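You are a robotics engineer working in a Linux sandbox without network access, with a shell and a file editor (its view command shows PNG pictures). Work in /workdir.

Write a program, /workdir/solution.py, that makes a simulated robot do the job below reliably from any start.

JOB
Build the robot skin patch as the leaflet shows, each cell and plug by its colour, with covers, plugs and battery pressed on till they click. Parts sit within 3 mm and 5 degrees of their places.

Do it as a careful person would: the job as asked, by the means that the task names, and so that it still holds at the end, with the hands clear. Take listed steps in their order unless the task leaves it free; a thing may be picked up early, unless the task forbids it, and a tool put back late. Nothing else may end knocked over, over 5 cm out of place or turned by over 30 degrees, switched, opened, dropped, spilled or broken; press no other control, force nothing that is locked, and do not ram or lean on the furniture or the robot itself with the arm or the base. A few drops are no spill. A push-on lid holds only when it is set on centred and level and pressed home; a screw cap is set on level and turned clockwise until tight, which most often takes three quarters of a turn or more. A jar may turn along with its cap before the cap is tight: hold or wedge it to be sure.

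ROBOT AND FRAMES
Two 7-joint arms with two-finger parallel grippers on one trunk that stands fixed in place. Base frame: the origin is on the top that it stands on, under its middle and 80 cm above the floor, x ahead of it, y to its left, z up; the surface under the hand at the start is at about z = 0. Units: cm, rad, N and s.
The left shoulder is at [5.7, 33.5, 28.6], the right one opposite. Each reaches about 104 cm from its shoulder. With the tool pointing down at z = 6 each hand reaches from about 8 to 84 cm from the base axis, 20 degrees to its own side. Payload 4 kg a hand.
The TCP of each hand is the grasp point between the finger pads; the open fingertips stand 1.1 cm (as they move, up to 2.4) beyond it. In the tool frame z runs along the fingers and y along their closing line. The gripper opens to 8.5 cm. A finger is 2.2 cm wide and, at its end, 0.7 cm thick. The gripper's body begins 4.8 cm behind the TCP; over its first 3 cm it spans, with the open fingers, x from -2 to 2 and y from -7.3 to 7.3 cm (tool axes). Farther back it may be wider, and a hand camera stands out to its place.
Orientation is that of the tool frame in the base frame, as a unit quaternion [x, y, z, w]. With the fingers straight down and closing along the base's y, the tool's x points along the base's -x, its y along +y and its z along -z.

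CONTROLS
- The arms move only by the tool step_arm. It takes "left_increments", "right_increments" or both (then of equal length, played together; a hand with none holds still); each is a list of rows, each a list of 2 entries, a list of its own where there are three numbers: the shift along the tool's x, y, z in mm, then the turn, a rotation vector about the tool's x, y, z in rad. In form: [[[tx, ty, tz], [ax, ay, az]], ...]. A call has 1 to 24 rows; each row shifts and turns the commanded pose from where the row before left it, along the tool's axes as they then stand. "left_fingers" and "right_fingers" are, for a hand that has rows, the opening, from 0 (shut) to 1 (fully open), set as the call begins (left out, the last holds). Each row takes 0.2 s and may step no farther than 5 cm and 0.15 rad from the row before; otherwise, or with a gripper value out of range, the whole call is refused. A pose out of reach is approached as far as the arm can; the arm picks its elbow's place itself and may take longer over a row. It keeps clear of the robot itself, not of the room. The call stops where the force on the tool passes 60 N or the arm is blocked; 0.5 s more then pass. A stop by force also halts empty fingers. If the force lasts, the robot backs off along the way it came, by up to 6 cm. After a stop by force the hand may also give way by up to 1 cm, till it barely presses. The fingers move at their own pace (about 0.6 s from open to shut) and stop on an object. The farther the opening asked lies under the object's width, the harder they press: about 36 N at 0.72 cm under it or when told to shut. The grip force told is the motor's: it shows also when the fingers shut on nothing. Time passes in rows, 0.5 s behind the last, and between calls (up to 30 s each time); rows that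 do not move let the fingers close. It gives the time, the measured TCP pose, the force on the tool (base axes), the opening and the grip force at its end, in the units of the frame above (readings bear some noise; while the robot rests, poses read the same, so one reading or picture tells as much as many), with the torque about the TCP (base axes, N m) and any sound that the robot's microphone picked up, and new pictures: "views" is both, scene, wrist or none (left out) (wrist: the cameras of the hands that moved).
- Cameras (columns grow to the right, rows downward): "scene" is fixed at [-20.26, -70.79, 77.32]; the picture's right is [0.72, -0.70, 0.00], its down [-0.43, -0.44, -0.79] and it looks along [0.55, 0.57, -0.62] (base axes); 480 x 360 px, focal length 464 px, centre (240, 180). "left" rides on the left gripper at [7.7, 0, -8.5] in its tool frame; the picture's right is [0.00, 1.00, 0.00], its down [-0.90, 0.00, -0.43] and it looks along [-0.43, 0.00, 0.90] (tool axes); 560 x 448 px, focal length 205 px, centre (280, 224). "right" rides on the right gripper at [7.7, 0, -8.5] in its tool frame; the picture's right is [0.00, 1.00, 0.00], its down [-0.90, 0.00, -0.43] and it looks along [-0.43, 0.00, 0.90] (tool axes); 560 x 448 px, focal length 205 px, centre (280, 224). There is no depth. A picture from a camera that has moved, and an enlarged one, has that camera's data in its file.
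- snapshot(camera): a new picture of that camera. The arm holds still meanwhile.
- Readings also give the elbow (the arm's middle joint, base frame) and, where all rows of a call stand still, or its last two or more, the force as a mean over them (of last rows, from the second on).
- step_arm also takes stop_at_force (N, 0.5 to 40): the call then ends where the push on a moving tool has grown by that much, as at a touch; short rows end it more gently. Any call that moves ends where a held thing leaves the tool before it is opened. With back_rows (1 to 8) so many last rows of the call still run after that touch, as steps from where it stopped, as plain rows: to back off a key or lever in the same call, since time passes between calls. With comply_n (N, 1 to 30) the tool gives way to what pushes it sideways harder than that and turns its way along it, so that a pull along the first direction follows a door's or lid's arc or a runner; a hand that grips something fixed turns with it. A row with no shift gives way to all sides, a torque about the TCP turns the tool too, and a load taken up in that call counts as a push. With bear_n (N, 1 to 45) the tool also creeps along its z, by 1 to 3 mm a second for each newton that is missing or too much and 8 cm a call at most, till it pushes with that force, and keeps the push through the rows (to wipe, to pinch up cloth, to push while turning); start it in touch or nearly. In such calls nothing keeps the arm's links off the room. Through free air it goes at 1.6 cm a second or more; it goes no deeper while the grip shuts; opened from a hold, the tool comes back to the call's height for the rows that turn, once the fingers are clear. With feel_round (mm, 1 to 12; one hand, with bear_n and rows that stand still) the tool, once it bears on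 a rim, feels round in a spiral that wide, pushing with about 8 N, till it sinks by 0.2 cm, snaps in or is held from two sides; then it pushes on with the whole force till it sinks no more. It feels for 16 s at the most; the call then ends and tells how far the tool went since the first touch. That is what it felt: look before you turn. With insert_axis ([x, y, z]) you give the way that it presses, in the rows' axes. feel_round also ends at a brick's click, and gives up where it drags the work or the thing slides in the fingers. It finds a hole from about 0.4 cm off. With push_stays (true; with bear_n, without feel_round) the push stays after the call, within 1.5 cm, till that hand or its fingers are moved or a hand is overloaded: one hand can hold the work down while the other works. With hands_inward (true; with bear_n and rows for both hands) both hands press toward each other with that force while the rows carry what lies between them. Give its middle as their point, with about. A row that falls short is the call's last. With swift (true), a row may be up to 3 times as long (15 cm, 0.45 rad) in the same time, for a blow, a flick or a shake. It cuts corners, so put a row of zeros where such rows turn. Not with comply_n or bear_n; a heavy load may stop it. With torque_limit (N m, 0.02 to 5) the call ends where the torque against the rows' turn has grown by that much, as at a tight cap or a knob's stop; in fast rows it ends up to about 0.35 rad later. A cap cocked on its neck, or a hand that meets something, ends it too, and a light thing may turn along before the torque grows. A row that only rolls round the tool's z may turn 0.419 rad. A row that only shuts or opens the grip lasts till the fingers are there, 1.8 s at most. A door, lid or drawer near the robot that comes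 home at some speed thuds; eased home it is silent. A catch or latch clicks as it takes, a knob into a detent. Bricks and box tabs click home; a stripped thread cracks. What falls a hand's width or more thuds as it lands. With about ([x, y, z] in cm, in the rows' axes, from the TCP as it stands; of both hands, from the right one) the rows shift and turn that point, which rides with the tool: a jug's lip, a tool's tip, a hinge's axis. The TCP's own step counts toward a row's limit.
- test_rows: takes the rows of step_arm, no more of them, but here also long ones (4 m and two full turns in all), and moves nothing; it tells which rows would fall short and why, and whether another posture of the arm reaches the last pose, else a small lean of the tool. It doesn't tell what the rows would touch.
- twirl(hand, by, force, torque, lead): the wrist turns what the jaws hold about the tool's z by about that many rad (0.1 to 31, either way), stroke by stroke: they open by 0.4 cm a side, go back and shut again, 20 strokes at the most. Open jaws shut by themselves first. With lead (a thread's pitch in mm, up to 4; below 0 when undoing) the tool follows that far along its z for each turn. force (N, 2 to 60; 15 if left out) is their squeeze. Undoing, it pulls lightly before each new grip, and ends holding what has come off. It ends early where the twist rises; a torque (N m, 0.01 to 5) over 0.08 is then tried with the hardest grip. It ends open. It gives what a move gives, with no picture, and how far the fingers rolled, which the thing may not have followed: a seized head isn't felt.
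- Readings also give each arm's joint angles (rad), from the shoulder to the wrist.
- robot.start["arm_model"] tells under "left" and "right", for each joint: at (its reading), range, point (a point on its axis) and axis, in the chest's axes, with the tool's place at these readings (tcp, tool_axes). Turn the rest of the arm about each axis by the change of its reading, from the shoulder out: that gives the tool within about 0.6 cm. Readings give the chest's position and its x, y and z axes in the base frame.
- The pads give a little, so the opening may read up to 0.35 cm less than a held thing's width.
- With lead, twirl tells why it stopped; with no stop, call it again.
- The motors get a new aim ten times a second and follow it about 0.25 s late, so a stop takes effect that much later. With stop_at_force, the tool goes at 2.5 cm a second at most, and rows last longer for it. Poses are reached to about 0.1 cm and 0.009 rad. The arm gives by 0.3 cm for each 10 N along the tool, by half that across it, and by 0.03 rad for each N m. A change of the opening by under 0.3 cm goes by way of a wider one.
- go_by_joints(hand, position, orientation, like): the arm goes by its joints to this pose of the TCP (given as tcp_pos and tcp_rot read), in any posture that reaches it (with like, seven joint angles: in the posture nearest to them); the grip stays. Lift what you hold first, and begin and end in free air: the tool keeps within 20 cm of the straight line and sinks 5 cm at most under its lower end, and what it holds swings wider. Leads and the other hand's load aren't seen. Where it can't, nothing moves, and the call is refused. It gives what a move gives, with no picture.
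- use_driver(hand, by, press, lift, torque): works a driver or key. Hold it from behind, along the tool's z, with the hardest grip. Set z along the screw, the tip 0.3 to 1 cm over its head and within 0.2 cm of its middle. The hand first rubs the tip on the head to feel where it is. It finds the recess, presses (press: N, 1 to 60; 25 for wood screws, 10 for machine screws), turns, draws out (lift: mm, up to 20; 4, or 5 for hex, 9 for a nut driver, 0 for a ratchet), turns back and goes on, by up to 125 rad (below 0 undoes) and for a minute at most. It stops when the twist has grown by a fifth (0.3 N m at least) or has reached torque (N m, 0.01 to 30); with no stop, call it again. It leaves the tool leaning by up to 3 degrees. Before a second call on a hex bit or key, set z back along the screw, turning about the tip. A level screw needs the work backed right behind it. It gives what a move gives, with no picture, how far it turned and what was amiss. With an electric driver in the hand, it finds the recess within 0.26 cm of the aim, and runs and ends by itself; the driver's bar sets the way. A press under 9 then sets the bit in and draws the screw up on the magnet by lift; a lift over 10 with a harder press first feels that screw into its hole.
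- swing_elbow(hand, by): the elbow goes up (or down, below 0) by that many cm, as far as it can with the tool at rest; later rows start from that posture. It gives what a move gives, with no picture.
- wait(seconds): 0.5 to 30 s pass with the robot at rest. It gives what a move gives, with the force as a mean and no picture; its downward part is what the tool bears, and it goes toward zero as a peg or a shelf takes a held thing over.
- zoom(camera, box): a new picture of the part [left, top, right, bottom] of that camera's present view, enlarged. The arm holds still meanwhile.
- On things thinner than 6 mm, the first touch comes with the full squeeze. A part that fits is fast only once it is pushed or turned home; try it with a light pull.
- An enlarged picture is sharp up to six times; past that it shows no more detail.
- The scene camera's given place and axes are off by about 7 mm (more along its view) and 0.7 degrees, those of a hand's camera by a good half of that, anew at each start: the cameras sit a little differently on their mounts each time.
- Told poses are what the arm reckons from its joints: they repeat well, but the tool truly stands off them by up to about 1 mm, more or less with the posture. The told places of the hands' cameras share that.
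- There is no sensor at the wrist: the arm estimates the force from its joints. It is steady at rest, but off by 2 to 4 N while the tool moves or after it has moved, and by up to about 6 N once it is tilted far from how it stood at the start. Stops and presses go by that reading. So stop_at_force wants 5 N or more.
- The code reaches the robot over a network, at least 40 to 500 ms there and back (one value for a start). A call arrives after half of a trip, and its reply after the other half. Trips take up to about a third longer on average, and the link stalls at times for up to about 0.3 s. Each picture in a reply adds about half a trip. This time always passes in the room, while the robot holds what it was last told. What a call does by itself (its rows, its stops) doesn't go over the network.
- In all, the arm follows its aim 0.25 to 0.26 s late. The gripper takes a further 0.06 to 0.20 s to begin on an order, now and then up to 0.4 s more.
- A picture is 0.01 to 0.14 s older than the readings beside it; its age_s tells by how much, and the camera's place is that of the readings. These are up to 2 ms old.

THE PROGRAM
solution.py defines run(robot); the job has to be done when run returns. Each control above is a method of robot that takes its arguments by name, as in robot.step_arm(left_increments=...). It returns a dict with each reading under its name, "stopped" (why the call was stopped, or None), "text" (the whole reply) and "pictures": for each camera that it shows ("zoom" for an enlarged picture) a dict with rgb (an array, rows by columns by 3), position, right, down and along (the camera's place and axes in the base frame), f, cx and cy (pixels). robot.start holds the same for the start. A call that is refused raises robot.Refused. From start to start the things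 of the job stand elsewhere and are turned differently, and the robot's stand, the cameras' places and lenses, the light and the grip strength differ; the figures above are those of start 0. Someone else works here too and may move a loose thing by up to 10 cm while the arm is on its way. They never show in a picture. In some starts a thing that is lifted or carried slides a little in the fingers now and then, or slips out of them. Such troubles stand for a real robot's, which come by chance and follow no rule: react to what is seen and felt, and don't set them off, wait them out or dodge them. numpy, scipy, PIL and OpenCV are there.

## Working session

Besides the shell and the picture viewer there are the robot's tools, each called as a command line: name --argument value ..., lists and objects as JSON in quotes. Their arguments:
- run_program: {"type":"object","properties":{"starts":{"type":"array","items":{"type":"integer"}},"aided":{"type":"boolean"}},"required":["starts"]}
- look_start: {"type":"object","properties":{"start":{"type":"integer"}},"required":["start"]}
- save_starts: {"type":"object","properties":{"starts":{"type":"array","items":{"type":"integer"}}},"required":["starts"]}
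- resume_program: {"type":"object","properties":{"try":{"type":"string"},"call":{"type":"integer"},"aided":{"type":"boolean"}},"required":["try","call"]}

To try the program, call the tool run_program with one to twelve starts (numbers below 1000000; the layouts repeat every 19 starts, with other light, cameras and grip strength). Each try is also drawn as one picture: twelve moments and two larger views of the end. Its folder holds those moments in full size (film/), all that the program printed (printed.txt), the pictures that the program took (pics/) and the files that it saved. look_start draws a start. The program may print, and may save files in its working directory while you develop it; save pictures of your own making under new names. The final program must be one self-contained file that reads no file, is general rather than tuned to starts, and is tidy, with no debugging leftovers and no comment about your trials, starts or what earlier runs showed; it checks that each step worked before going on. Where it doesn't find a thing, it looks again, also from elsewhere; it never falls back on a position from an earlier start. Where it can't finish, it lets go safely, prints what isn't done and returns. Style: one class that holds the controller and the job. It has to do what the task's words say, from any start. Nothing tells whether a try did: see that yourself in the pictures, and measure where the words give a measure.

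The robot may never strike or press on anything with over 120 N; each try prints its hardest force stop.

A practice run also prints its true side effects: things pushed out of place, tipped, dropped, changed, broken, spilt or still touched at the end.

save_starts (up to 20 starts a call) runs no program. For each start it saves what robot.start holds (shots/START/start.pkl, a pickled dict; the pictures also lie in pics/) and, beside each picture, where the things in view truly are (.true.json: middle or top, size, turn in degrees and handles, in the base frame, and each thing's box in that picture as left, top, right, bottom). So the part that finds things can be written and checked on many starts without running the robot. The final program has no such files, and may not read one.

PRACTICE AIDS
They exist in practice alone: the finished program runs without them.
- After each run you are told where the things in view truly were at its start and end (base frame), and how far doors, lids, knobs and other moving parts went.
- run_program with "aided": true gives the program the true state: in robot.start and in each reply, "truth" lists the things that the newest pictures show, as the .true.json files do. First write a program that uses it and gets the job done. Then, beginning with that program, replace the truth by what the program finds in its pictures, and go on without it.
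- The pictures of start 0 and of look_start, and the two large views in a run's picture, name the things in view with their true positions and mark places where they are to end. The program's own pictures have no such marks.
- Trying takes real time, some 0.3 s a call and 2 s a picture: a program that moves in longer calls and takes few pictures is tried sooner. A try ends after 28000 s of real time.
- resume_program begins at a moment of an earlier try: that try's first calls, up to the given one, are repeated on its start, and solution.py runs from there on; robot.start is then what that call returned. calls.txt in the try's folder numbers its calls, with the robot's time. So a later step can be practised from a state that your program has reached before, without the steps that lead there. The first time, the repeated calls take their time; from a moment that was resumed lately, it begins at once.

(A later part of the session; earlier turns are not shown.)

```bash
cd /workdir && ls && wc -l src/*.py && cat src/a_geom.py src/b_view.py src/c_parts.py
```

```text
ba0.py
base.py
dev.py
ed.py
ev.sh
kin0.py
lint.py
mk.sh
pics
rp.py
runs
shots
show.py
solution.py
src
src_013
src_015
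start0
survey.py
t1.py
t10.py
t11.py
t12.py
t13.py
t14.py
t15.py
t16.py
t17.py
t18.py
t2.py
t3.py
t4.py
t5.py
t6.py
t7.py
t8.py
t9.py
tmp
tools.py
v.png
v1.png
v2.png
v3.png
   173 src/a_geom.py
   151 src/b_view.py
    89 src/c_parts.py
    19 src/chaos.py
    19 src/collect.py
   248 src/d_find.py
   259 src/e_plan.py
    75 src/exp1.py
    66 src/exp2.py
    80 src/exp3.py
    47 src/exp4.py
    34 src/expx.py
   144 src/f_ctrl.py
   389 src/g_job.py
    68 src/z_dev.py
  1861 total
from functools import lru_cache
from itertools import permutations, product
from types import SimpleNamespace as Record

import cv2
import numpy as np
from scipy.ndimage import binary_fill_holes, gaussian_filter1d
from scipy.optimize import least_squares
from scipy.spatial.transform import Rotation

UP = np.array([0.0, 0.0, 1.0])


# ---------------------------------------------------------------- poses (4 x 4, cm)

def pose(xyz=(0, 0, 0), turn=(0, 0, 0)):
    """A pose from a place and a rotation vector."""
    T = np.eye(4)
    T[:3, :3] = cv2.Rodrigues(np.array(turn, float))[0]
    T[:3, 3] = xyz
    return T


def spin(angle):
    return pose(turn=(0, 0, angle))


def lean(angle):
    return pose(turn=(0, angle, 0))


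def shifted(T, by):
    return pose(by) @ T


def inv(T):
    out = np.eye(4)
    out[:3, :3] = T[:3, :3].T
    out[:3, 3] = -T[:3, :3].T @ T[:3, 3]
    return out


def apply(T, points):
    return np.asarray(points, float) @ T[:3, :3].T + T[:3, 3]


def turn_of(T):
    return Rotation.from_matrix(T[:3, :3]).as_rotvec()


def gap(A, B):
    """Distance and angle between two poses."""
    return np.linalg.norm(A[:3, 3] - B[:3, 3]), np.linalg.norm(turn_of(inv(A) @ B))


def between(A, B, share):
    T = A @ pose(turn=share * turn_of(inv(A) @ B))
    T[:3, 3] += share * (B[:3, 3] - A[:3, 3])
    return T


def swing(a, b):
    """The shortest turn from the direction a to the direction b."""
    axis = np.cross(a, b)
    return pose(turn=unit(axis) * np.arctan2(np.linalg.norm(axis), np.dot(a, b)))


def unit(v):
    v = np.asarray(v, float)
    return v / np.maximum(np.linalg.norm(v, axis=-1, keepdims=True), 1e-9)


def tool_down(xyz, heading, tilt=0.0):
    """The tool pointing down with its camera toward heading; a positive tilt lowers the camera."""
    return pose(xyz) @ spin(heading) @ lean(tilt) @ pose(turn=(np.pi, 0, 0))


# ---------------------------------------------------------------- shapes

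def ngon(radius, n=40, phase=0.0):
    a = phase + 2 * np.pi * np.arange(n) / n
    return radius * np.c_[np.cos(a), np.sin(a)]


def hexagon(across):
    """A hexagon with flats that face along x."""
    return ngon(across / np.sqrt(3), 6, np.pi / 6)


def keyed(width, length, cut):
    """A rectangle with its (+x, +y) corner cut off."""
    x, y = width / 2, length / 2
    return np.array([[-x, -y], [x, -y], [x, y - cut], [x - cut, y], [-x, y]])


def rectangle(width, length):
    return np.array([[-1, -1], [1, -1], [1, 1], [-1, 1]]) * [width / 2, length / 2]


def at_height(outline, z):
    return np.c_[outline, np.full(len(outline), z)]


def edge_samples(starts, ends, side1, side2, smooth, spacing):
    """Rows of point, direction, the two faces' normals and whether the edge shows only as an outline."""
    rows = []
    for a, b, n1, n2 in zip(starts, ends, side1, side2):
        count = max(1, int(np.linalg.norm(b - a) / spacing))
        points = a + ((np.arange(count) + 0.5) / count)[:, None] * (b - a)
        rows.append(np.c_[points, np.tile(np.r_[unit(b - a), n1, n2, smooth], (count, 1))])
    return np.vstack(rows)


def mark(outline, z, spacing=0.15):
    """The edge of a flat mark on an upward face."""
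    ring = at_height(outline, z)
    ups = np.tile(UP, (len(ring), 1))
    return edge_samples(ring, np.roll(ring, -1, 0), ups, ups, 0, spacing)


def solid(*rings, spacing=0.15, dome=None):
    """A convex solid from (outline, height) rings, bottom first; rings from index dome on are rounded."""
    rings = [at_height(outline, z) for outline, z in rings]
    n = len(rings[0])
    bands = [unit(np.cross(np.roll(a, -1, 0) - a, b - a)) for a, b in zip(rings, rings[1:])]
    faces = [np.tile(-UP, (n, 1))] + bands + [np.tile(UP, (n, 1))]
    edges = [edge_samples(ring, np.roll(ring, -1, 0), faces[k], faces[k + 1], dome is not None and k >= dome, spacing)
             for k, ring in enumerate(rings)]
    edges += [edge_samples(a, b, band, np.roll(band, 1, 0), n > 8, spacing)
              for a, b, band in zip(rings, rings[1:], bands) if np.linalg.norm(b[0] - a[0]) > spacing]
    normals = np.vstack([-UP] + bands + [UP])
    anchors = np.vstack([rings[0][0]] + rings[:-1] + [rings[-1][0]])
    corners = np.vstack(rings)
    middle = (corners.min(0) + corners.max(0)) / 2
    return Record(edges=np.vstack(edges), normals=normals, offsets=(normals * anchors).sum(1), corners=corners,
                  middle=middle, radius=np.linalg.norm(corners - middle, axis=1).max())


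def shape(solids, marks=()):
    return Record(solids=solids, edges=np.vstack([s.edges for s in solids] + list(marks)))


def moved_edges(edges, T):
    out = edges.copy()
    out[:, :12] = (edges[:, :12].reshape(-1, 4, 3) @ T[:3, :3].T).reshape(-1, 12)
    out[:, :3] += T[:3, 3]
    return out


def moved_shape(model, T):
    solids = []
    for s in model.solids:
        normals = s.normals @ T[:3, :3].T
        solids.append(Record(normals=normals, offsets=s.offsets + normals @ T[:3, 3], middle=apply(T, s.middle), radius=s.radius))
    return Record(solids=solids, edges=moved_edges(model.edges, T))


def hidden(points, eye, blockers, margin):
    """Which points have one of the blockers, (pose, solids) pairs grown by margin, between them and the eye."""
    out = np.zeros(len(points), bool)
    for T, solids in blockers:
        back = inv(T)
        P, E = apply(back, points), apply(back, eye)
        ways = unit(E - P)
        for s in solids:
            near = np.flatnonzero(~out & (np.linalg.norm(np.cross(s.middle - P, ways), axis=1) < s.radius + 2 * abs(margin)))
            depth = s.offsets + margin - P[near] @ s.normals.T
            rate = (E - P[near]) @ s.normals.T
            t = depth / np.where(np.abs(rate) < 1e-9, 1e-9, rate)
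            enter = np.where(rate < 0, t, 0).max(1, initial=0)
            leave = np.where(rate >= 0, t, 1).min(1, initial=1)
            out[near[enter < leave]] = True
    return out


# ---------------------------------------------------------------- pictures

HUES = {"red": (-18, 11, 0.4), "orange": (12, 34, 0.4), "yellow": (37, 65, 0.36), "green": (105, 168, 0.28),
        "teal": (176, 199, 0.45), "blue": (202, 235, 0.25), "purple": (243, 290, 0.28)}


def camera_pose(picture):
    return pose(picture["position"], Rotation.from_matrix(np.c_[picture["right"], picture["down"], picture["along"]]).as_rotvec())


def white_of(rgb):
    """The colour of the bright table top in this picture."""
    pixels = rgb[::4, ::4].reshape(-1, 3).astype(np.float32)
    dimmest = pixels.min(1)
    low, high = np.percentile(dimmest, [75, 92])
    return np.median(pixels[(dimmest >= low) & (dimmest <= high)], 0)


def make_view(picture, T, hand, white):
    """A picture with its camera's pose, the hand that stands in the way as (pose, solids) pairs, and masks of the colours in it."""
    tones = picture["rgb"].astype(np.float32)
    slope = np.linalg.norm(gaussian_filter1d(cv2.blur(tones, (1, 3))[::8], 1.0, axis=1, order=1), axis=2)
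    grain = 3.5 * np.percentile(slope / np.sqrt(tones[::8].mean(2) + 20), 40) + 0.02
    hue, purity, value = cv2.split(cv2.cvtColor(cv2.blur(tones, (3, 3)) / white, cv2.COLOR_RGB2HSV))
    masks = {name: ((hue - low) % 360 < high - low) & (purity > least) & (purity * value > 0.07) for name, (low, high, least) in HUES.items()}
    masks.update(black=(value < 0.45) & (purity * value < 0.085), white=(value > 0.4) & (purity < 0.2))
    return Record(tones=tones, grain=grain, masks=masks, paleness=value * (1 - purity), pose=T, back=inv(T), eye=T[:3, 3],
                  f=picture["f"], centre=np.array([picture["cx"], picture["cy"]]), hand=hand, cut_out=False)


def cut_out(view, colours):
    """The view with nothing in it but the outlines of these colours."""
    mask = binary_fill_holes(np.any([view.masks[colour] for colour in colours], 0))
    return Record(**{**vars(view), "tones": np.float32(100) * np.dstack([mask] * 3), "grain": 1.0, "cut_out": True})


def project(view, points):
    q = apply(view.back, points)
    return view.centre + view.f * q[..., :2] / np.maximum(q[..., 2:], 1e-3)


def on_level(view, pixels, z):
    """Where the rays through these pixels meet the height z."""
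    pixels = np.asarray(pixels, float)
    rays = np.concatenate([(pixels - view.centre) / view.f, np.ones(pixels.shape[:-1] + (1,))], -1) @ view.pose[:3, :3].T
    return view.eye + rays * (z - view.eye[2]) / np.minimum(rays[..., 2:], -1e-3)


def sample(image, pixels):
    grid = (pixels - 0.5).astype(np.float32)
    return cv2.remap(image, grid[..., 0], grid[..., 1], cv2.INTER_LINEAR, borderMode=cv2.BORDER_REPLICATE)


def inside(view, pixels, border=3):
    return ((pixels > border) & (pixels < np.array(view.tones.shape[1::-1]) - border)).all(-1)


def scan_edges(view, model, T, reach, blockers):
    """Looks across each visible edge of the model for the picture's edges, up to reach cm away."""
    edges = moved_edges(model.edges, T)
    sight = unit(view.eye - edges[:, :3])
    facing1, facing2 = (edges[:, 6:9] * sight).sum(1) > 0, (edges[:, 9:12] * sight).sum(1) > 0
    shown = np.where((edges[:, 12] > 0) | view.cut_out, facing1 != facing2, facing1 | facing2)
    shown &= inside(view, project(view, edges[:, :3])) & (np.abs((edges[:, 3:6] * sight).sum(1)) < 0.97)
    index = np.flatnonzero(shown)
    P = edges[index, :3]
    behind = P - 8 * view.cut_out * sight[index]
    index = index[~(hidden(behind, view.eye, [(T, model.solids)], -0.01) | hidden(P, view.eye, view.hand + blockers, 0.08))]
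    if len(index) < 8:
        return None
    P, along = edges[index, :3], edges[index, 3:6]
    pixels = project(view, P)
    along = unit(project(view, P + 0.01 * along) - pixels)
    across = along[:, ::-1] * [1, -1]
    scale = view.f / np.median(apply(view.back, P)[:, 2])
    half = int(reach * scale) + 4
    steps = np.arange(-half, half + 1.0)
    lines = pixels[:, None] + steps[None, :, None] * across[:, None]
    stride = max(1.0, 0.03 * scale)
    profile = sum(sample(view.tones, lines + k * stride * along[:, None]) for k in (-1, 0, 1)) / 3
    slope = np.linalg.norm(gaussian_filter1d(profile, 1.0, axis=1, order=1), axis=2)
    before, here, after = slope[:, :-2], slope[:, 1:-1], slope[:, 2:]
    contrast = here / np.sqrt(profile[:, 1:-1].mean(2) + 20)
    peaks = np.where((here > before) & (here >= after), contrast, 0)
    offsets = steps[1:-1] + 0.5 * (before - after) / np.minimum(before - 2 * here + after, -1e-9)
    best = np.argsort(-peaks, axis=1)[:, :6]
    strength = np.take_along_axis(peaks, best, 1)
    floor = view.grain
    weights = strength ** 2 / (strength ** 2 + floor ** 2) * (0.5 + 0.5 * strength / (strength + 5 * floor))
    places = (pixels * across).sum(1)[:, None] + np.take_along_axis(np.clip(offsets, -half, half), best, 1)
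    return Record(view=view, index=index, points=model.edges[index, :3], across=across, places=places,
                  weights=weights, scale=scale)


def misses(scan, T):
    """How far, in cm, each found edge lies from the model's edge at pose T."""
    return (scan.places - (project(scan.view, apply(T, scan.points)) * scan.across).sum(1)[:, None]) / scan.scale


def support(scans, T):
    """The share of the model's visible edges that the pictures confirm."""
    return np.mean([(s.weights * np.exp(-0.5 * (misses(s, T) / (0.01 + 0.6 / s.scale)) ** 2)).max(1).mean() for s in scans])


def settle(scans, T, widths, prior, stiffness):
    """Moves the pose onto the found edges, matching them within ever smaller widths."""
    for width in widths:
        H = np.zeros((6, 6))
        g = np.zeros(6)
        for s in scans:
            sigma = max(width, 0.006 + 0.45 / s.scale)
            miss = misses(s, T)
            share = s.weights * np.exp(-0.5 * (miss / sigma) ** 2)
            share /= share.sum(1, keepdims=True) + 0.15
            P = apply(T, s.points)
            q = apply(s.view.back, P)
            slope = np.c_[s.across, -(s.across * q[:, :2]).sum(1) / q[:, 2]] * (s.view.f / s.scale / q[:, 2:])
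            slope = slope @ s.view.back[:3, :3]
            J = np.c_[slope, np.cross(P - T[:3, 3], slope)] / (3 * sigma)
            H += J.T @ (J * share.sum(1)[:, None])
            g += J.T @ (share * miss).sum(1) / (3 * sigma)
        off = np.r_[prior[:3, 3] - T[:3, 3], cv2.Rodrigues(prior[:3, :3] @ T[:3, :3].T)[0].ravel()]
        step = np.linalg.solve(H + stiffness, g + stiffness @ off)
        T = pose(T[:3, 3] + step[:3], step[3:]) @ pose(-T[:3, 3]) @ T
    return T


def leeway(shift, turn, axes=np.eye(4)):
    """How firmly a fit keeps to its prior: the spreads of place and turn along the given axes."""
    R = np.kron(np.eye(2), axes[:3, :3])
    return R @ np.diag(1 / np.r_[np.ones(3) * shift, np.ones(3) * turn] ** 2) @ R.T


def fit(views, model, T, reach, stiffness, blockers=(), prior=None):
    """The model's pose near T that best fits the pictures' edges, and how well it does."""
    prior = T if prior is None else prior
    for span in (reach, reach / 2.5, reach / 6):
        scans = [s for s in (scan_edges(v, model, T, 1.5 * span + 0.05, list(blockers)) for v in views) if s]
        if not scans:
            return T, 0.0
        T = settle(scans, T, np.geomspace(span / 2, span / 10, 6), prior, stiffness)
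    T = settle(scans, T, [0] * 4, prior, stiffness)
    return T, support(scans, T)


def evidence(views, model, T, blockers=()):
    """How much the pictures speak for the model at T: unlike a fit's score, it grows with the number of edges confirmed."""
    scans = [s for s in (scan_edges(v, model, T, 0.15, list(blockers)) for v in views) if s]
    return sum((support([s], T) - 0.25) * len(s.index) for s in scans)


# ---------------------------------------------------------------- the kit (a part's origin is under its middle)

DECK, WALLS, MAT = 1.42, 2.0, 0.6
SEATS = np.vstack([[0, 0], ngon(5.6, 6)]) + [-4.0, 0]
HUB_POCKET, BATTERY_POCKET = np.array([9.2, 2.79]), np.array([9.2, -6.78])
SOCKETS = {"red": (-3.64, 0.49), "yellow": (-0.21, 0.57), "black": (3.23, 0.7)}
CELL_COLOURS = ("green", "orange", "purple")


def rod(radius, low, high, bevel=0.0):
    rings = [(ngon(radius, 24), low), (ngon(radius, 24), high - bevel)]
    return solid(*rings, *([(ngon(radius - bevel, 24), high)] if bevel else []))


def trace(a, b, trim):
    """The two long edges of a copper trace from a to b, without its ends."""
    edges = mark(rectangle(np.linalg.norm(b - a) - 2 * trim, 0.41), 0, 0.2)
    return moved_edges(edges[np.abs(edges[:, 3]) > 0.5], pose([*(a + b) / 2, 0], [0, 0, np.arctan2(*(b - a)[::-1])]))


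def make_kind(name, colour, model, band, holds, order, clicks=False, entry=0.5):
    """A kind of part. The fingers take it within the band of heights by one of the holds: (width, heading, half length of the faces).
    order is the number of turns that leave it the same, and entry how far it sinks from first touch to home."""
    corners, middle = np.vstack([s.corners for s in model.solids]), np.mean(band) * UP
    return Record(name=name, colour=colour, model=model, corners=corners, band=band, holds=holds, order=order, clicks=clicks,
                  entry=entry, middle=middle, radius=np.linalg.norm(corners[:, :2], axis=1).max(),
                  body=min(model.solids, key=lambda s: np.linalg.norm(s.middle - middle)))


def make_plug(colour, pin, radius, *top):
    tip = solid((ngon(pin - 0.1, 24), 0), (ngon(pin, 24), 0.1), (ngon(pin, 24), 1.0))
    model = shape([tip, rod(radius, 1.0, 2.72, 0.1), *top])
    return make_kind(colour + " plug", colour, model, (1.0, 2.62), [(1.7, 0, 0)], 24, True, 1.0)


CELL_SHAPE = shape([solid((hexagon(2.81), 0), (hexagon(3.01), 0.1), (hexagon(3.01), 1.385), (hexagon(2.81), 1.485)),
                    rod(0.76, 1.485, 1.83, 0.1)], [mark(ngon(0.145, 8) + dot, 1.485) for dot in ngon(1.153, 6)])
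CELLS = {colour: make_kind(colour + " cell", colour, CELL_SHAPE, (0.1, 1.39), [(3.0, np.pi / 2, 0.87), (3.4, 0, 0)], 6) for colour in CELL_COLOURS}
COVER_SHAPE = shape([solid((hexagon(4.19), 0), (hexagon(4.19), 1.72), (hexagon(3.95), 1.845))],
                    [mark(ngon(0.905, 30), 1.845), moved_edges(mark(hexagon(3.75), 0), lean(np.pi))])
COVER = make_kind("cover", "white", COVER_SHAPE, (0, 1.72), [(4.16, np.pi / 2, 1.2), (4.75, 0, 0)], 6, True, 1.5)
HUB = make_kind("hub", "white", shape([solid((keyed(4.0, 10.88, 0.9), 0), (keyed(4.0, 10.88, 0.9), 1.69))],
                                      [mark(ngon(r, 30) + [0, y], 1.69) for y, mouth in SOCKETS.values() for r in (1.265, mouth)]),
                (0, 1.69), [(4.0, np.pi / 2, 4.5)], 1)
BATTERY = make_kind("battery", "teal", shape([solid((keyed(4.43, 3.02, 0.9), 0), (keyed(4.43, 3.02, 0.9), 1.86))]),
                    (0, 1.86), [(3.0, 0, 1.3), (4.4, np.pi / 2, 0.6)], 1, True)
PLUGS = {"red": make_plug("red", 0.34, 0.87),
         "yellow": make_plug("yellow", 0.43, 0.85, solid(*[(ngon(0.61 * np.cos(a), 24), 2.8 + 0.61 * np.sin(a))
                                                           for a in np.linspace(-0.13, 1.4, 6)], dome=1)),
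         "black": make_plug("black", 0.52, 0.85, rod(0.33, 2.72, 5.72))}
HOLDER = make_kind("holder", "blue", shape([rod(0.9, 0, 0.84)], [mark(ngon(0.53, 24), 0.84)]), (0, 0.84), [], 24)
KINDS = [HUB, COVER, BATTERY, *CELLS.values(), PLUGS["black"], PLUGS["red"], PLUGS["yellow"], HOLDER]
CARRIER = shape([], [mark(ngon(0.81, 20) + spot, 0) for spot in [*SEATS, HUB_POCKET, BATTERY_POCKET]]
                + [mark(ngon(0.178, 6) + seat + dot, 0) for seat in SEATS for dot in ngon(1.148, 6)]
                + [trace(a, b, 2.15) for k, a in enumerate(SEATS) for b in SEATS[:k] if np.linalg.norm(a - b) < 6]
                + [trace(SEATS[1] + [2.2, 0], np.array([6.4, 0]), 0), trace(HUB_POCKET - [0, 1], HUB_POCKET - [0, 5], 0)])


def leaflet_steps(seat_colours):
    """The leaflet's steps in order, each a list of slots: a kind of part and its pose on the carrier."""
    steps = [[(CELLS[colour], [*seat, 0]) for seat, colour in zip(SEATS, seat_colours)],
             [(COVER, [*seat, 0]) for seat in SEATS],
             [(HUB, [*HUB_POCKET, 0])],
             [(PLUGS[colour], [*(HUB_POCKET + [0, y]), 0.69]) for colour, (y, _) in SOCKETS.items()],
             [(BATTERY, [*BATTERY_POCKET, 0])]]
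    return [[Record(kind=kind, pose=pose(xyz), filled=False, tries=0) for kind, xyz in step] for step in steps]


def rests(kind, level):
    """The turns in which a part may rest upright (level 1), on its side (0) or upside down (-1)."""
    if level == 0:
        return [spin(k * np.pi / 6) @ lean(np.pi / 2) @ spin(side * np.pi / 2) for k in range(12) for side in range(4 if kind.order == 1 else 1)]
    count = {1: 12, 6: 3, 24: 1}[kind.order]
    return [spin(2 * np.pi * k / count / kind.order) @ lean(np.arccos(level)) for k in range(count)]


def level_of(T):
    return round(T[2, 2] / 1.41)


def set_on(kind, turn, spot):
    """The pose of a part so turned that rests on the spot."""
    return shifted(turn, spot - np.r_[apply(turn, kind.middle)[:2], apply(turn, kind.corners)[:, 2].min()])


def middle_of(part):
    return apply(part.pose, part.kind.middle)
```

```bash
cd /workdir && cat src/d_find.py
```

```text
# ---------------------------------------------------------------- finding things

WORK_AREA, PLAN_CELL = np.array([[2.0, -78.0], [60.0, 78.0]]), 0.125


def plan_of(view, z):
    """The view seen from straight above: a grid of places at height z and the pixel that shows each."""
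    height, width = view.tones.shape[:2]
    reach = on_level(view, [[0, 0], [width, 0], [0, height], [width, height]], z)[:, :2]
    low, high = np.clip([reach.min(0), reach.max(0)], *WORK_AREA)
    places = np.stack(np.meshgrid(*[np.arange(a, b + 1, PLAN_CELL) for a, b in zip(low, high)], [z]), -1)[:, :, 0]
    pixels = project(view, places)
    return Record(view=view, places=places, pixels=pixels, shown=inside(view, pixels, 0))


def silhouette(view, things):
    """The mask of the picture that (pose, solids) pairs cover."""
    mask = np.zeros(view.tones.shape[:2], np.uint8)
    for T, solids in things:
        for s in solids:
            corners = apply(T, s.corners)
            if apply(view.back, corners)[:, 2].min() > 1:
                cv2.fillConvexPoly(mask, cv2.convexHull(np.round(project(view, corners) - 0.5).astype(np.int32)), 1)
    return mask > 0


def bodies(parts):
    return [(part.pose, part.kind.model.solids) for part in parts]


def from_above(plan, image):
    return sample(image.astype(np.float32), plan.pixels) * plan.shown


def ring(inner, outer):
    steps = np.arange(-int(outer / PLAN_CELL), int(outer / PLAN_CELL) + 1) * PLAN_CELL
    distance = np.hypot(*np.meshgrid(steps, steps))
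    return ((distance >= inner) & (distance <= outer)).astype(np.uint8)


def ring_mean(image, inner, outer):
    return cv2.filter2D(image, -1, ring(inner, outer) / ring(inner, outer).sum(), borderType=cv2.BORDER_CONSTANT)


def dents(plan, radius):
    """How much darker than their surroundings the dark patches under this radius are."""
    level = cv2.blur(sample(plan.view.tones.max(2), plan.pixels), (3, 3)) + 5
    return 1 - level / cv2.morphologyEx(level, cv2.MORPH_CLOSE, ring(0, radius))


def peaks(plan, response, least):
    """The places of the response's peaks, the highest first."""
    response = cv2.GaussianBlur(response, (0, 0), 1.5)
    found = (response > least) & (response >= cv2.dilate(response, np.ones((15, 15))))
    return list(plan.places[found][np.argsort(-response[found])])


def blobs(plan, image, radius, least):
    """The middles of round patches of about this radius."""
    return peaks(plan, ring_mean(image, 0, radius) - 0.7 * ring_mean(image, radius + 0.4, radius + 1.0), least)


def colour_share(view, points, *colours):
    """For each of the points, how far the picture has one of these colours there."""
    return sum(sample(view.masks[colour].astype(np.float32), project(view, points)[None])[0] for colour in colours)


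def patches_of(part):
    """What a known part puts into a picture that may be taken for a part: (colour, pose, solids)."""
    patches = [(part.kind.colour, part.pose, part.kind.model.solids)]
    if part.kind is COVER:
        patches += [(colour, part.pose, [rod(1.0, 1.8, 1.85)]) for colour in ("hole", "black")]
    if part.kind is HUB:
        patches += [(colour, part.pose @ pose([0, y, 0]), [rod(1.4, 1.6, 1.7)]) for own, (y, _) in SOCKETS.items() for colour in (own, "hole")]
    return patches


def hunches(kind, plan, patches, ground):
    """The spots in the picture, apart from the known patches, that may be such a part; each with the poses that its look suggests."""
    view = plan.view
    free = lambda colour: from_above(plan, ~silhouette(view, view.hand + [patch[1:] for patch in patches if patch[0] == colour]))
    fresh = lambda colour: from_above(plan, view.masks[colour]) * free(colour)
    if kind is HUB:
        pairs = product(blobs(plan, fresh("red"), 1.25, 0.4), blobs(plan, fresh("yellow"), 1.25, 0.4))
        return [(yellow, [pose([*yellow[:2], ground(yellow)], [0, 0, np.arctan2(*(yellow - red)[1::-1]) - np.pi / 2])])
                for red, yellow in pairs if abs(np.linalg.norm(yellow - red) - 3.43) < 0.7]
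    if kind is COVER:
        paleness = ring_mean(from_above(plan, view.paleness), 0, 0.3)
        rim = cv2.erode(paleness, ring(1.3, 1.5))
        holes = peaks(plan, (1 - ring_mean(paleness, 0, 0.4) / (rim + 0.01)) * (rim > 0.3) * free("hole"), 0.1)
        background = cv2.medianBlur(np.uint8(100 * paleness.clip(0, 2)), 75) / 100
        spots = holes[:8] + blobs(plan, fresh("white") * (np.abs(paleness - background) > 0.1), 1.5, 0.45)
    elif kind is HOLDER:
        blue = np.maximum(fresh("blue"), fresh("black")) * free("white")
        spots = peaks(plan, ring_mean(dents(plan, 0.5) * blue, 0, 1.0) * (ring_mean(blue, 0, 1.5) > 0.7), 0.07)
    elif kind.colour == "black":
        spots = blobs(plan, fresh("black") * (dents(plan, 1.5) > 0.3), 0.9, 0.3)
    else:
        spots = blobs(plan, fresh(kind.colour), *((0.9, 0.4) if kind in PLUGS.values() else (1.6, 0.45)))
    return [(spot, []) for spot in spots[:10]]


def witnesses(views, point, radius, concealed=2):
    """The views, nearest first, that show all within the radius of the point; the hand may conceal so many sixths of the rim."""
    rim = point + at_height(ngon(radius, 6), 0)
    clear = [v for v in views if inside(v, project(v, rim)).all() and hidden(rim, v.eye, v.hand, 0).sum() <= concealed]
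    return sorted(clear, key=lambda v: np.linalg.norm(v.eye - point))


def likeness(views, T, body, others, *colours):
    """The share of the near side of a solid at T that the pictures show in these colours."""
    points, shares = apply(T, body.middle + 0.75 * (body.corners - body.middle)), []
    for view in views:
        distances = np.linalg.norm(points - view.eye, axis=1)
        near = (distances <= np.median(distances)) & ~hidden(points, view.eye, view.hand, 0)
        shares += list((colour_share(view, points, *colours) * ~hidden(points, view.eye, others, 0))[near])
    return np.mean(shares or [0])


def plausible(kind, views, T, score, others):
    """Whether a fit is good enough, and the part's colours are where it has them; a plug that doesn't stand shows its brass pin."""
    doubtful = kind.colour in ("white", "black") and T[2, 2] < 0.93
    if score < (0.25 if kind is HOLDER else 0.46 if doubtful else 0.34) or not -0.5 < apply(T, kind.middle)[2] < 7:
        return False
    if level_of(T) < 1 and kind in PLUGS.values() and likeness(views, T, kind.model.solids[0], others, "yellow", "orange") < 0.15:
        return False
    return likeness(views, T, kind.body, others, kind.colour) > 0.35


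def best_fit(kind, views, poses, others):
    """The part at the best of these poses, once each is fitted: first to the outline of its colour, then to all edges."""
    loosely = leeway([1, 1, 0.03], 0.005) if kind is HOLDER else leeway([1, 1, 0.5], 0.2)
    stages = [views[:2]] if kind.colour in ("white", "black", "blue") else []
    if kind.colour not in ("white", "blue"):
        stages.append([cut_out(view, [kind.colour] + ["yellow"] * (kind in PLUGS.values())) for view in views[:2]])
    rough = [T for stage in stages
             for T, _ in sorted((fit(stage, kind.model, T, 1.0, loosely, others) for T in poses), key=lambda f: -f[1])[:3]]
    parts = [Record(kind=kind, pose=T, score=score, real=plausible(kind, views, T, score, others), evidence=evidence(views, kind.model, T, others))
             for T, score in (fit(views, kind.model, T, 0.35, loosely, others) for T in rough)]
    return max(parts, key=lambda part: (part.real, part.evidence))


def recognise(kind, views, spot, guesses, others, thorough):
    """The part of this kind that the views show on the spot, or None. If thorough, it may also have fallen over or lean on something."""
    resting = lambda level: [set_on(kind, turn, spot) for turn in rests(kind, level)]
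    leaning = lambda: [pose(middle_of(best), turn) @ pose(-middle_of(best)) @ best.pose for turn in at_height(ngon(0.45, 6), 0)]
    best = best_fit(kind, views, guesses + resting(1), others)
    for poses in [lambda: resting(0)] * (thorough or kind in PLUGS.values()) + [lambda: resting(-1), leaning] * thorough:
        if not best.real or best.score < 0.55:
            other = best_fit(kind, views, poses(), others)
            if (other.real, other.evidence) > (best.real, 1.15 * best.evidence):
                best = other
    if kind in PLUGS.values():
        best.pose = best.pose @ spin(np.arctan2(best.pose[2, 1], best.pose[2, 0]))
    return best if best.real else None


def distance_to(part, point):
    return np.linalg.norm((middle_of(part) - point)[:2])


def find_parts(views, known, expected, wanted, marks, ground):
    """The parts that two or more of the views show, besides the known ones and the flat marks.
    Expected parts are tried first; kinds of which fewer than the wanted ones are then known are searched for once more, thoroughly."""
    plans, found = [plan_of(view, 2.2) for view in views], []
    same_kind = lambda kind: [part for part in known + found if part.kind is kind]
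    taken = lambda kind, point: any(np.linalg.norm(middle_of(part) - point) < 1.4 for part in same_kind(kind))

    def consider(kind, point, guesses, thorough):
        seen_by = witnesses(views, point, 1.5)[:3]
        if len(seen_by) > 1 and not taken(kind, point):
            part = recognise(kind, seen_by, np.r_[point[:2], ground(point)], guesses, bodies(known + found), thorough)
            if part and not taken(kind, middle_of(part)):
                found.append(part)

    for part in sorted(expected, key=lambda part: part.kind is HOLDER):
        consider(part.kind, middle_of(part), [part.pose], part.kind is not HOLDER)
    for thorough, kind, plan in product((False, True), KINDS, plans):
        if not thorough or len(same_kind(kind)) < sum(other is kind for other in wanted):
            for point, guesses in hunches(kind, plan, marks + [patch for part in known + found for patch in patches_of(part)], ground):
                if any(view is plan.view for view in witnesses(views, point, 1.5)[:2]):
                    consider(kind, point, guesses, thorough)
    return found


def find_mats(views):
    """The outlines of the blue mats."""
    points = []
    for plan in (plan_of(view, MAT) for view in views):
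        blue = ring_mean(from_above(plan, plan.view.masks["blue"]), 0, 0.5) > 0.9
        points.append(plan.places[blue][:, :2])
    grid = np.zeros(np.ceil(np.ptp(WORK_AREA, axis=0) / 0.25).astype(int) + 8, np.uint8)
    grid[tuple(((np.vstack(points) - WORK_AREA[0]) / 0.25).round().astype(int).T)] = 1
    outlines = []
    for contour in cv2.findContours(grid, cv2.RETR_EXTERNAL, cv2.CHAIN_APPROX_SIMPLE)[0]:
        if cv2.contourArea(contour) * 0.25 ** 2 > 100:
            middle, size, angle = cv2.minAreaRect(contour)
            outlines.append(WORK_AREA[0] + 0.25 * cv2.boxPoints((middle, np.add(size, 3.2).tolist(), angle))[:, ::-1])
    return outlines


def carrier_hunches(view):
    """Carrier poses that put the seats on a flower of seven coloured patches."""
    plan = plan_of(view, DECK + 0.5)
    coloured = from_above(plan, np.any([view.masks[colour] for colour in CELL_COLOURS], 0))
    spots = np.array(peaks(plan, ring_mean(coloured, 0, 0.8) + ring_mean(coloured, 0, 1.6), 0.8)).reshape(-1, 3)[:, :2] @ [1, 1j]
    best, poses = 4.5, []
    for centre, petal in permutations(spots, 2):
        if abs(abs(petal - centre) - 5.6) < 0.9:
            flower = np.r_[0, np.exp(1j * (np.angle(petal - centre) + np.arange(6) * np.pi / 3))] * 5.6
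            distances = np.abs(centre + flower[:, None] - spots)
            matched = distances.min(1) < 1.2
            score = matched.sum() - distances.min(1)[matched].mean()
            if score > best:
                ours, theirs = flower[matched], spots[distances.argmin(1)[matched]]
                turn = np.exp(1j * np.angle(np.vdot(ours - ours.mean(), theirs - theirs.mean())))
                middle = theirs.mean() - turn * ours.mean()
                best, poses = score, [pose([middle.real, middle.imag, DECK], [0, 0, angle]) @ pose([*-SEATS[0], 0])
                                      for angle in np.angle(turn * flower[1:])]
    return poses


def sight_carrier(view, model, guesses=()):
    """The carrier's pose as this view alone shows it, or None."""
    fits = [fit([view], model, T, 0.8, leeway([1, 1, 0.5], [0.02, 0.02, 0.1])) for T in (*carrier_hunches(view), *guesses)]
    best = max((T for T, score in fits if score > 0.4), key=lambda T: evidence([view], model, T), default=None)
    return None if best is None else fit([view], model, best, 0.3, leeway(1, 0.1))[0]


def seat_colours(views, carrier):
    share = lambda spot, colour: sum(colour_share(v, spot + at_height(ngon(0.45, 12), 0), colour).sum() for v in witnesses(views, spot, 0.8))
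    return [max(CELL_COLOURS, key=lambda colour: share(spot, colour)) for spot in apply(carrier, at_height(SEATS, 0))]


def calibrate(views, sightings):
    """The camera's correction and the level carrier pose that agree best with the carrier as each view shows it."""
    spots = at_height(np.vstack([SEATS, HUB_POCKET, BATTERY_POCKET]), 0)
    start = pose([*sightings[0][:2, 3], DECK], turn_of(sightings[0]) * UP)
    unpack = lambda x: (pose(x[:3], x[3:6]), start @ pose([x[6], x[7], 0], [0, 0, x[8]]))

    def residuals(x):
        correction, carrier = unpack(x)
        misfits = [apply(v.pose @ correction @ v.back @ T, spots) - apply(carrier, spots) for v, T in zip(views, sightings)]
        return np.r_[np.ravel(misfits) / 0.06, x[:3] / 0.4, x[3:6] / 0.008]

    return unpack(least_squares(residuals, np.zeros(9), loss="soft_l1", f_scale=2).x)
```

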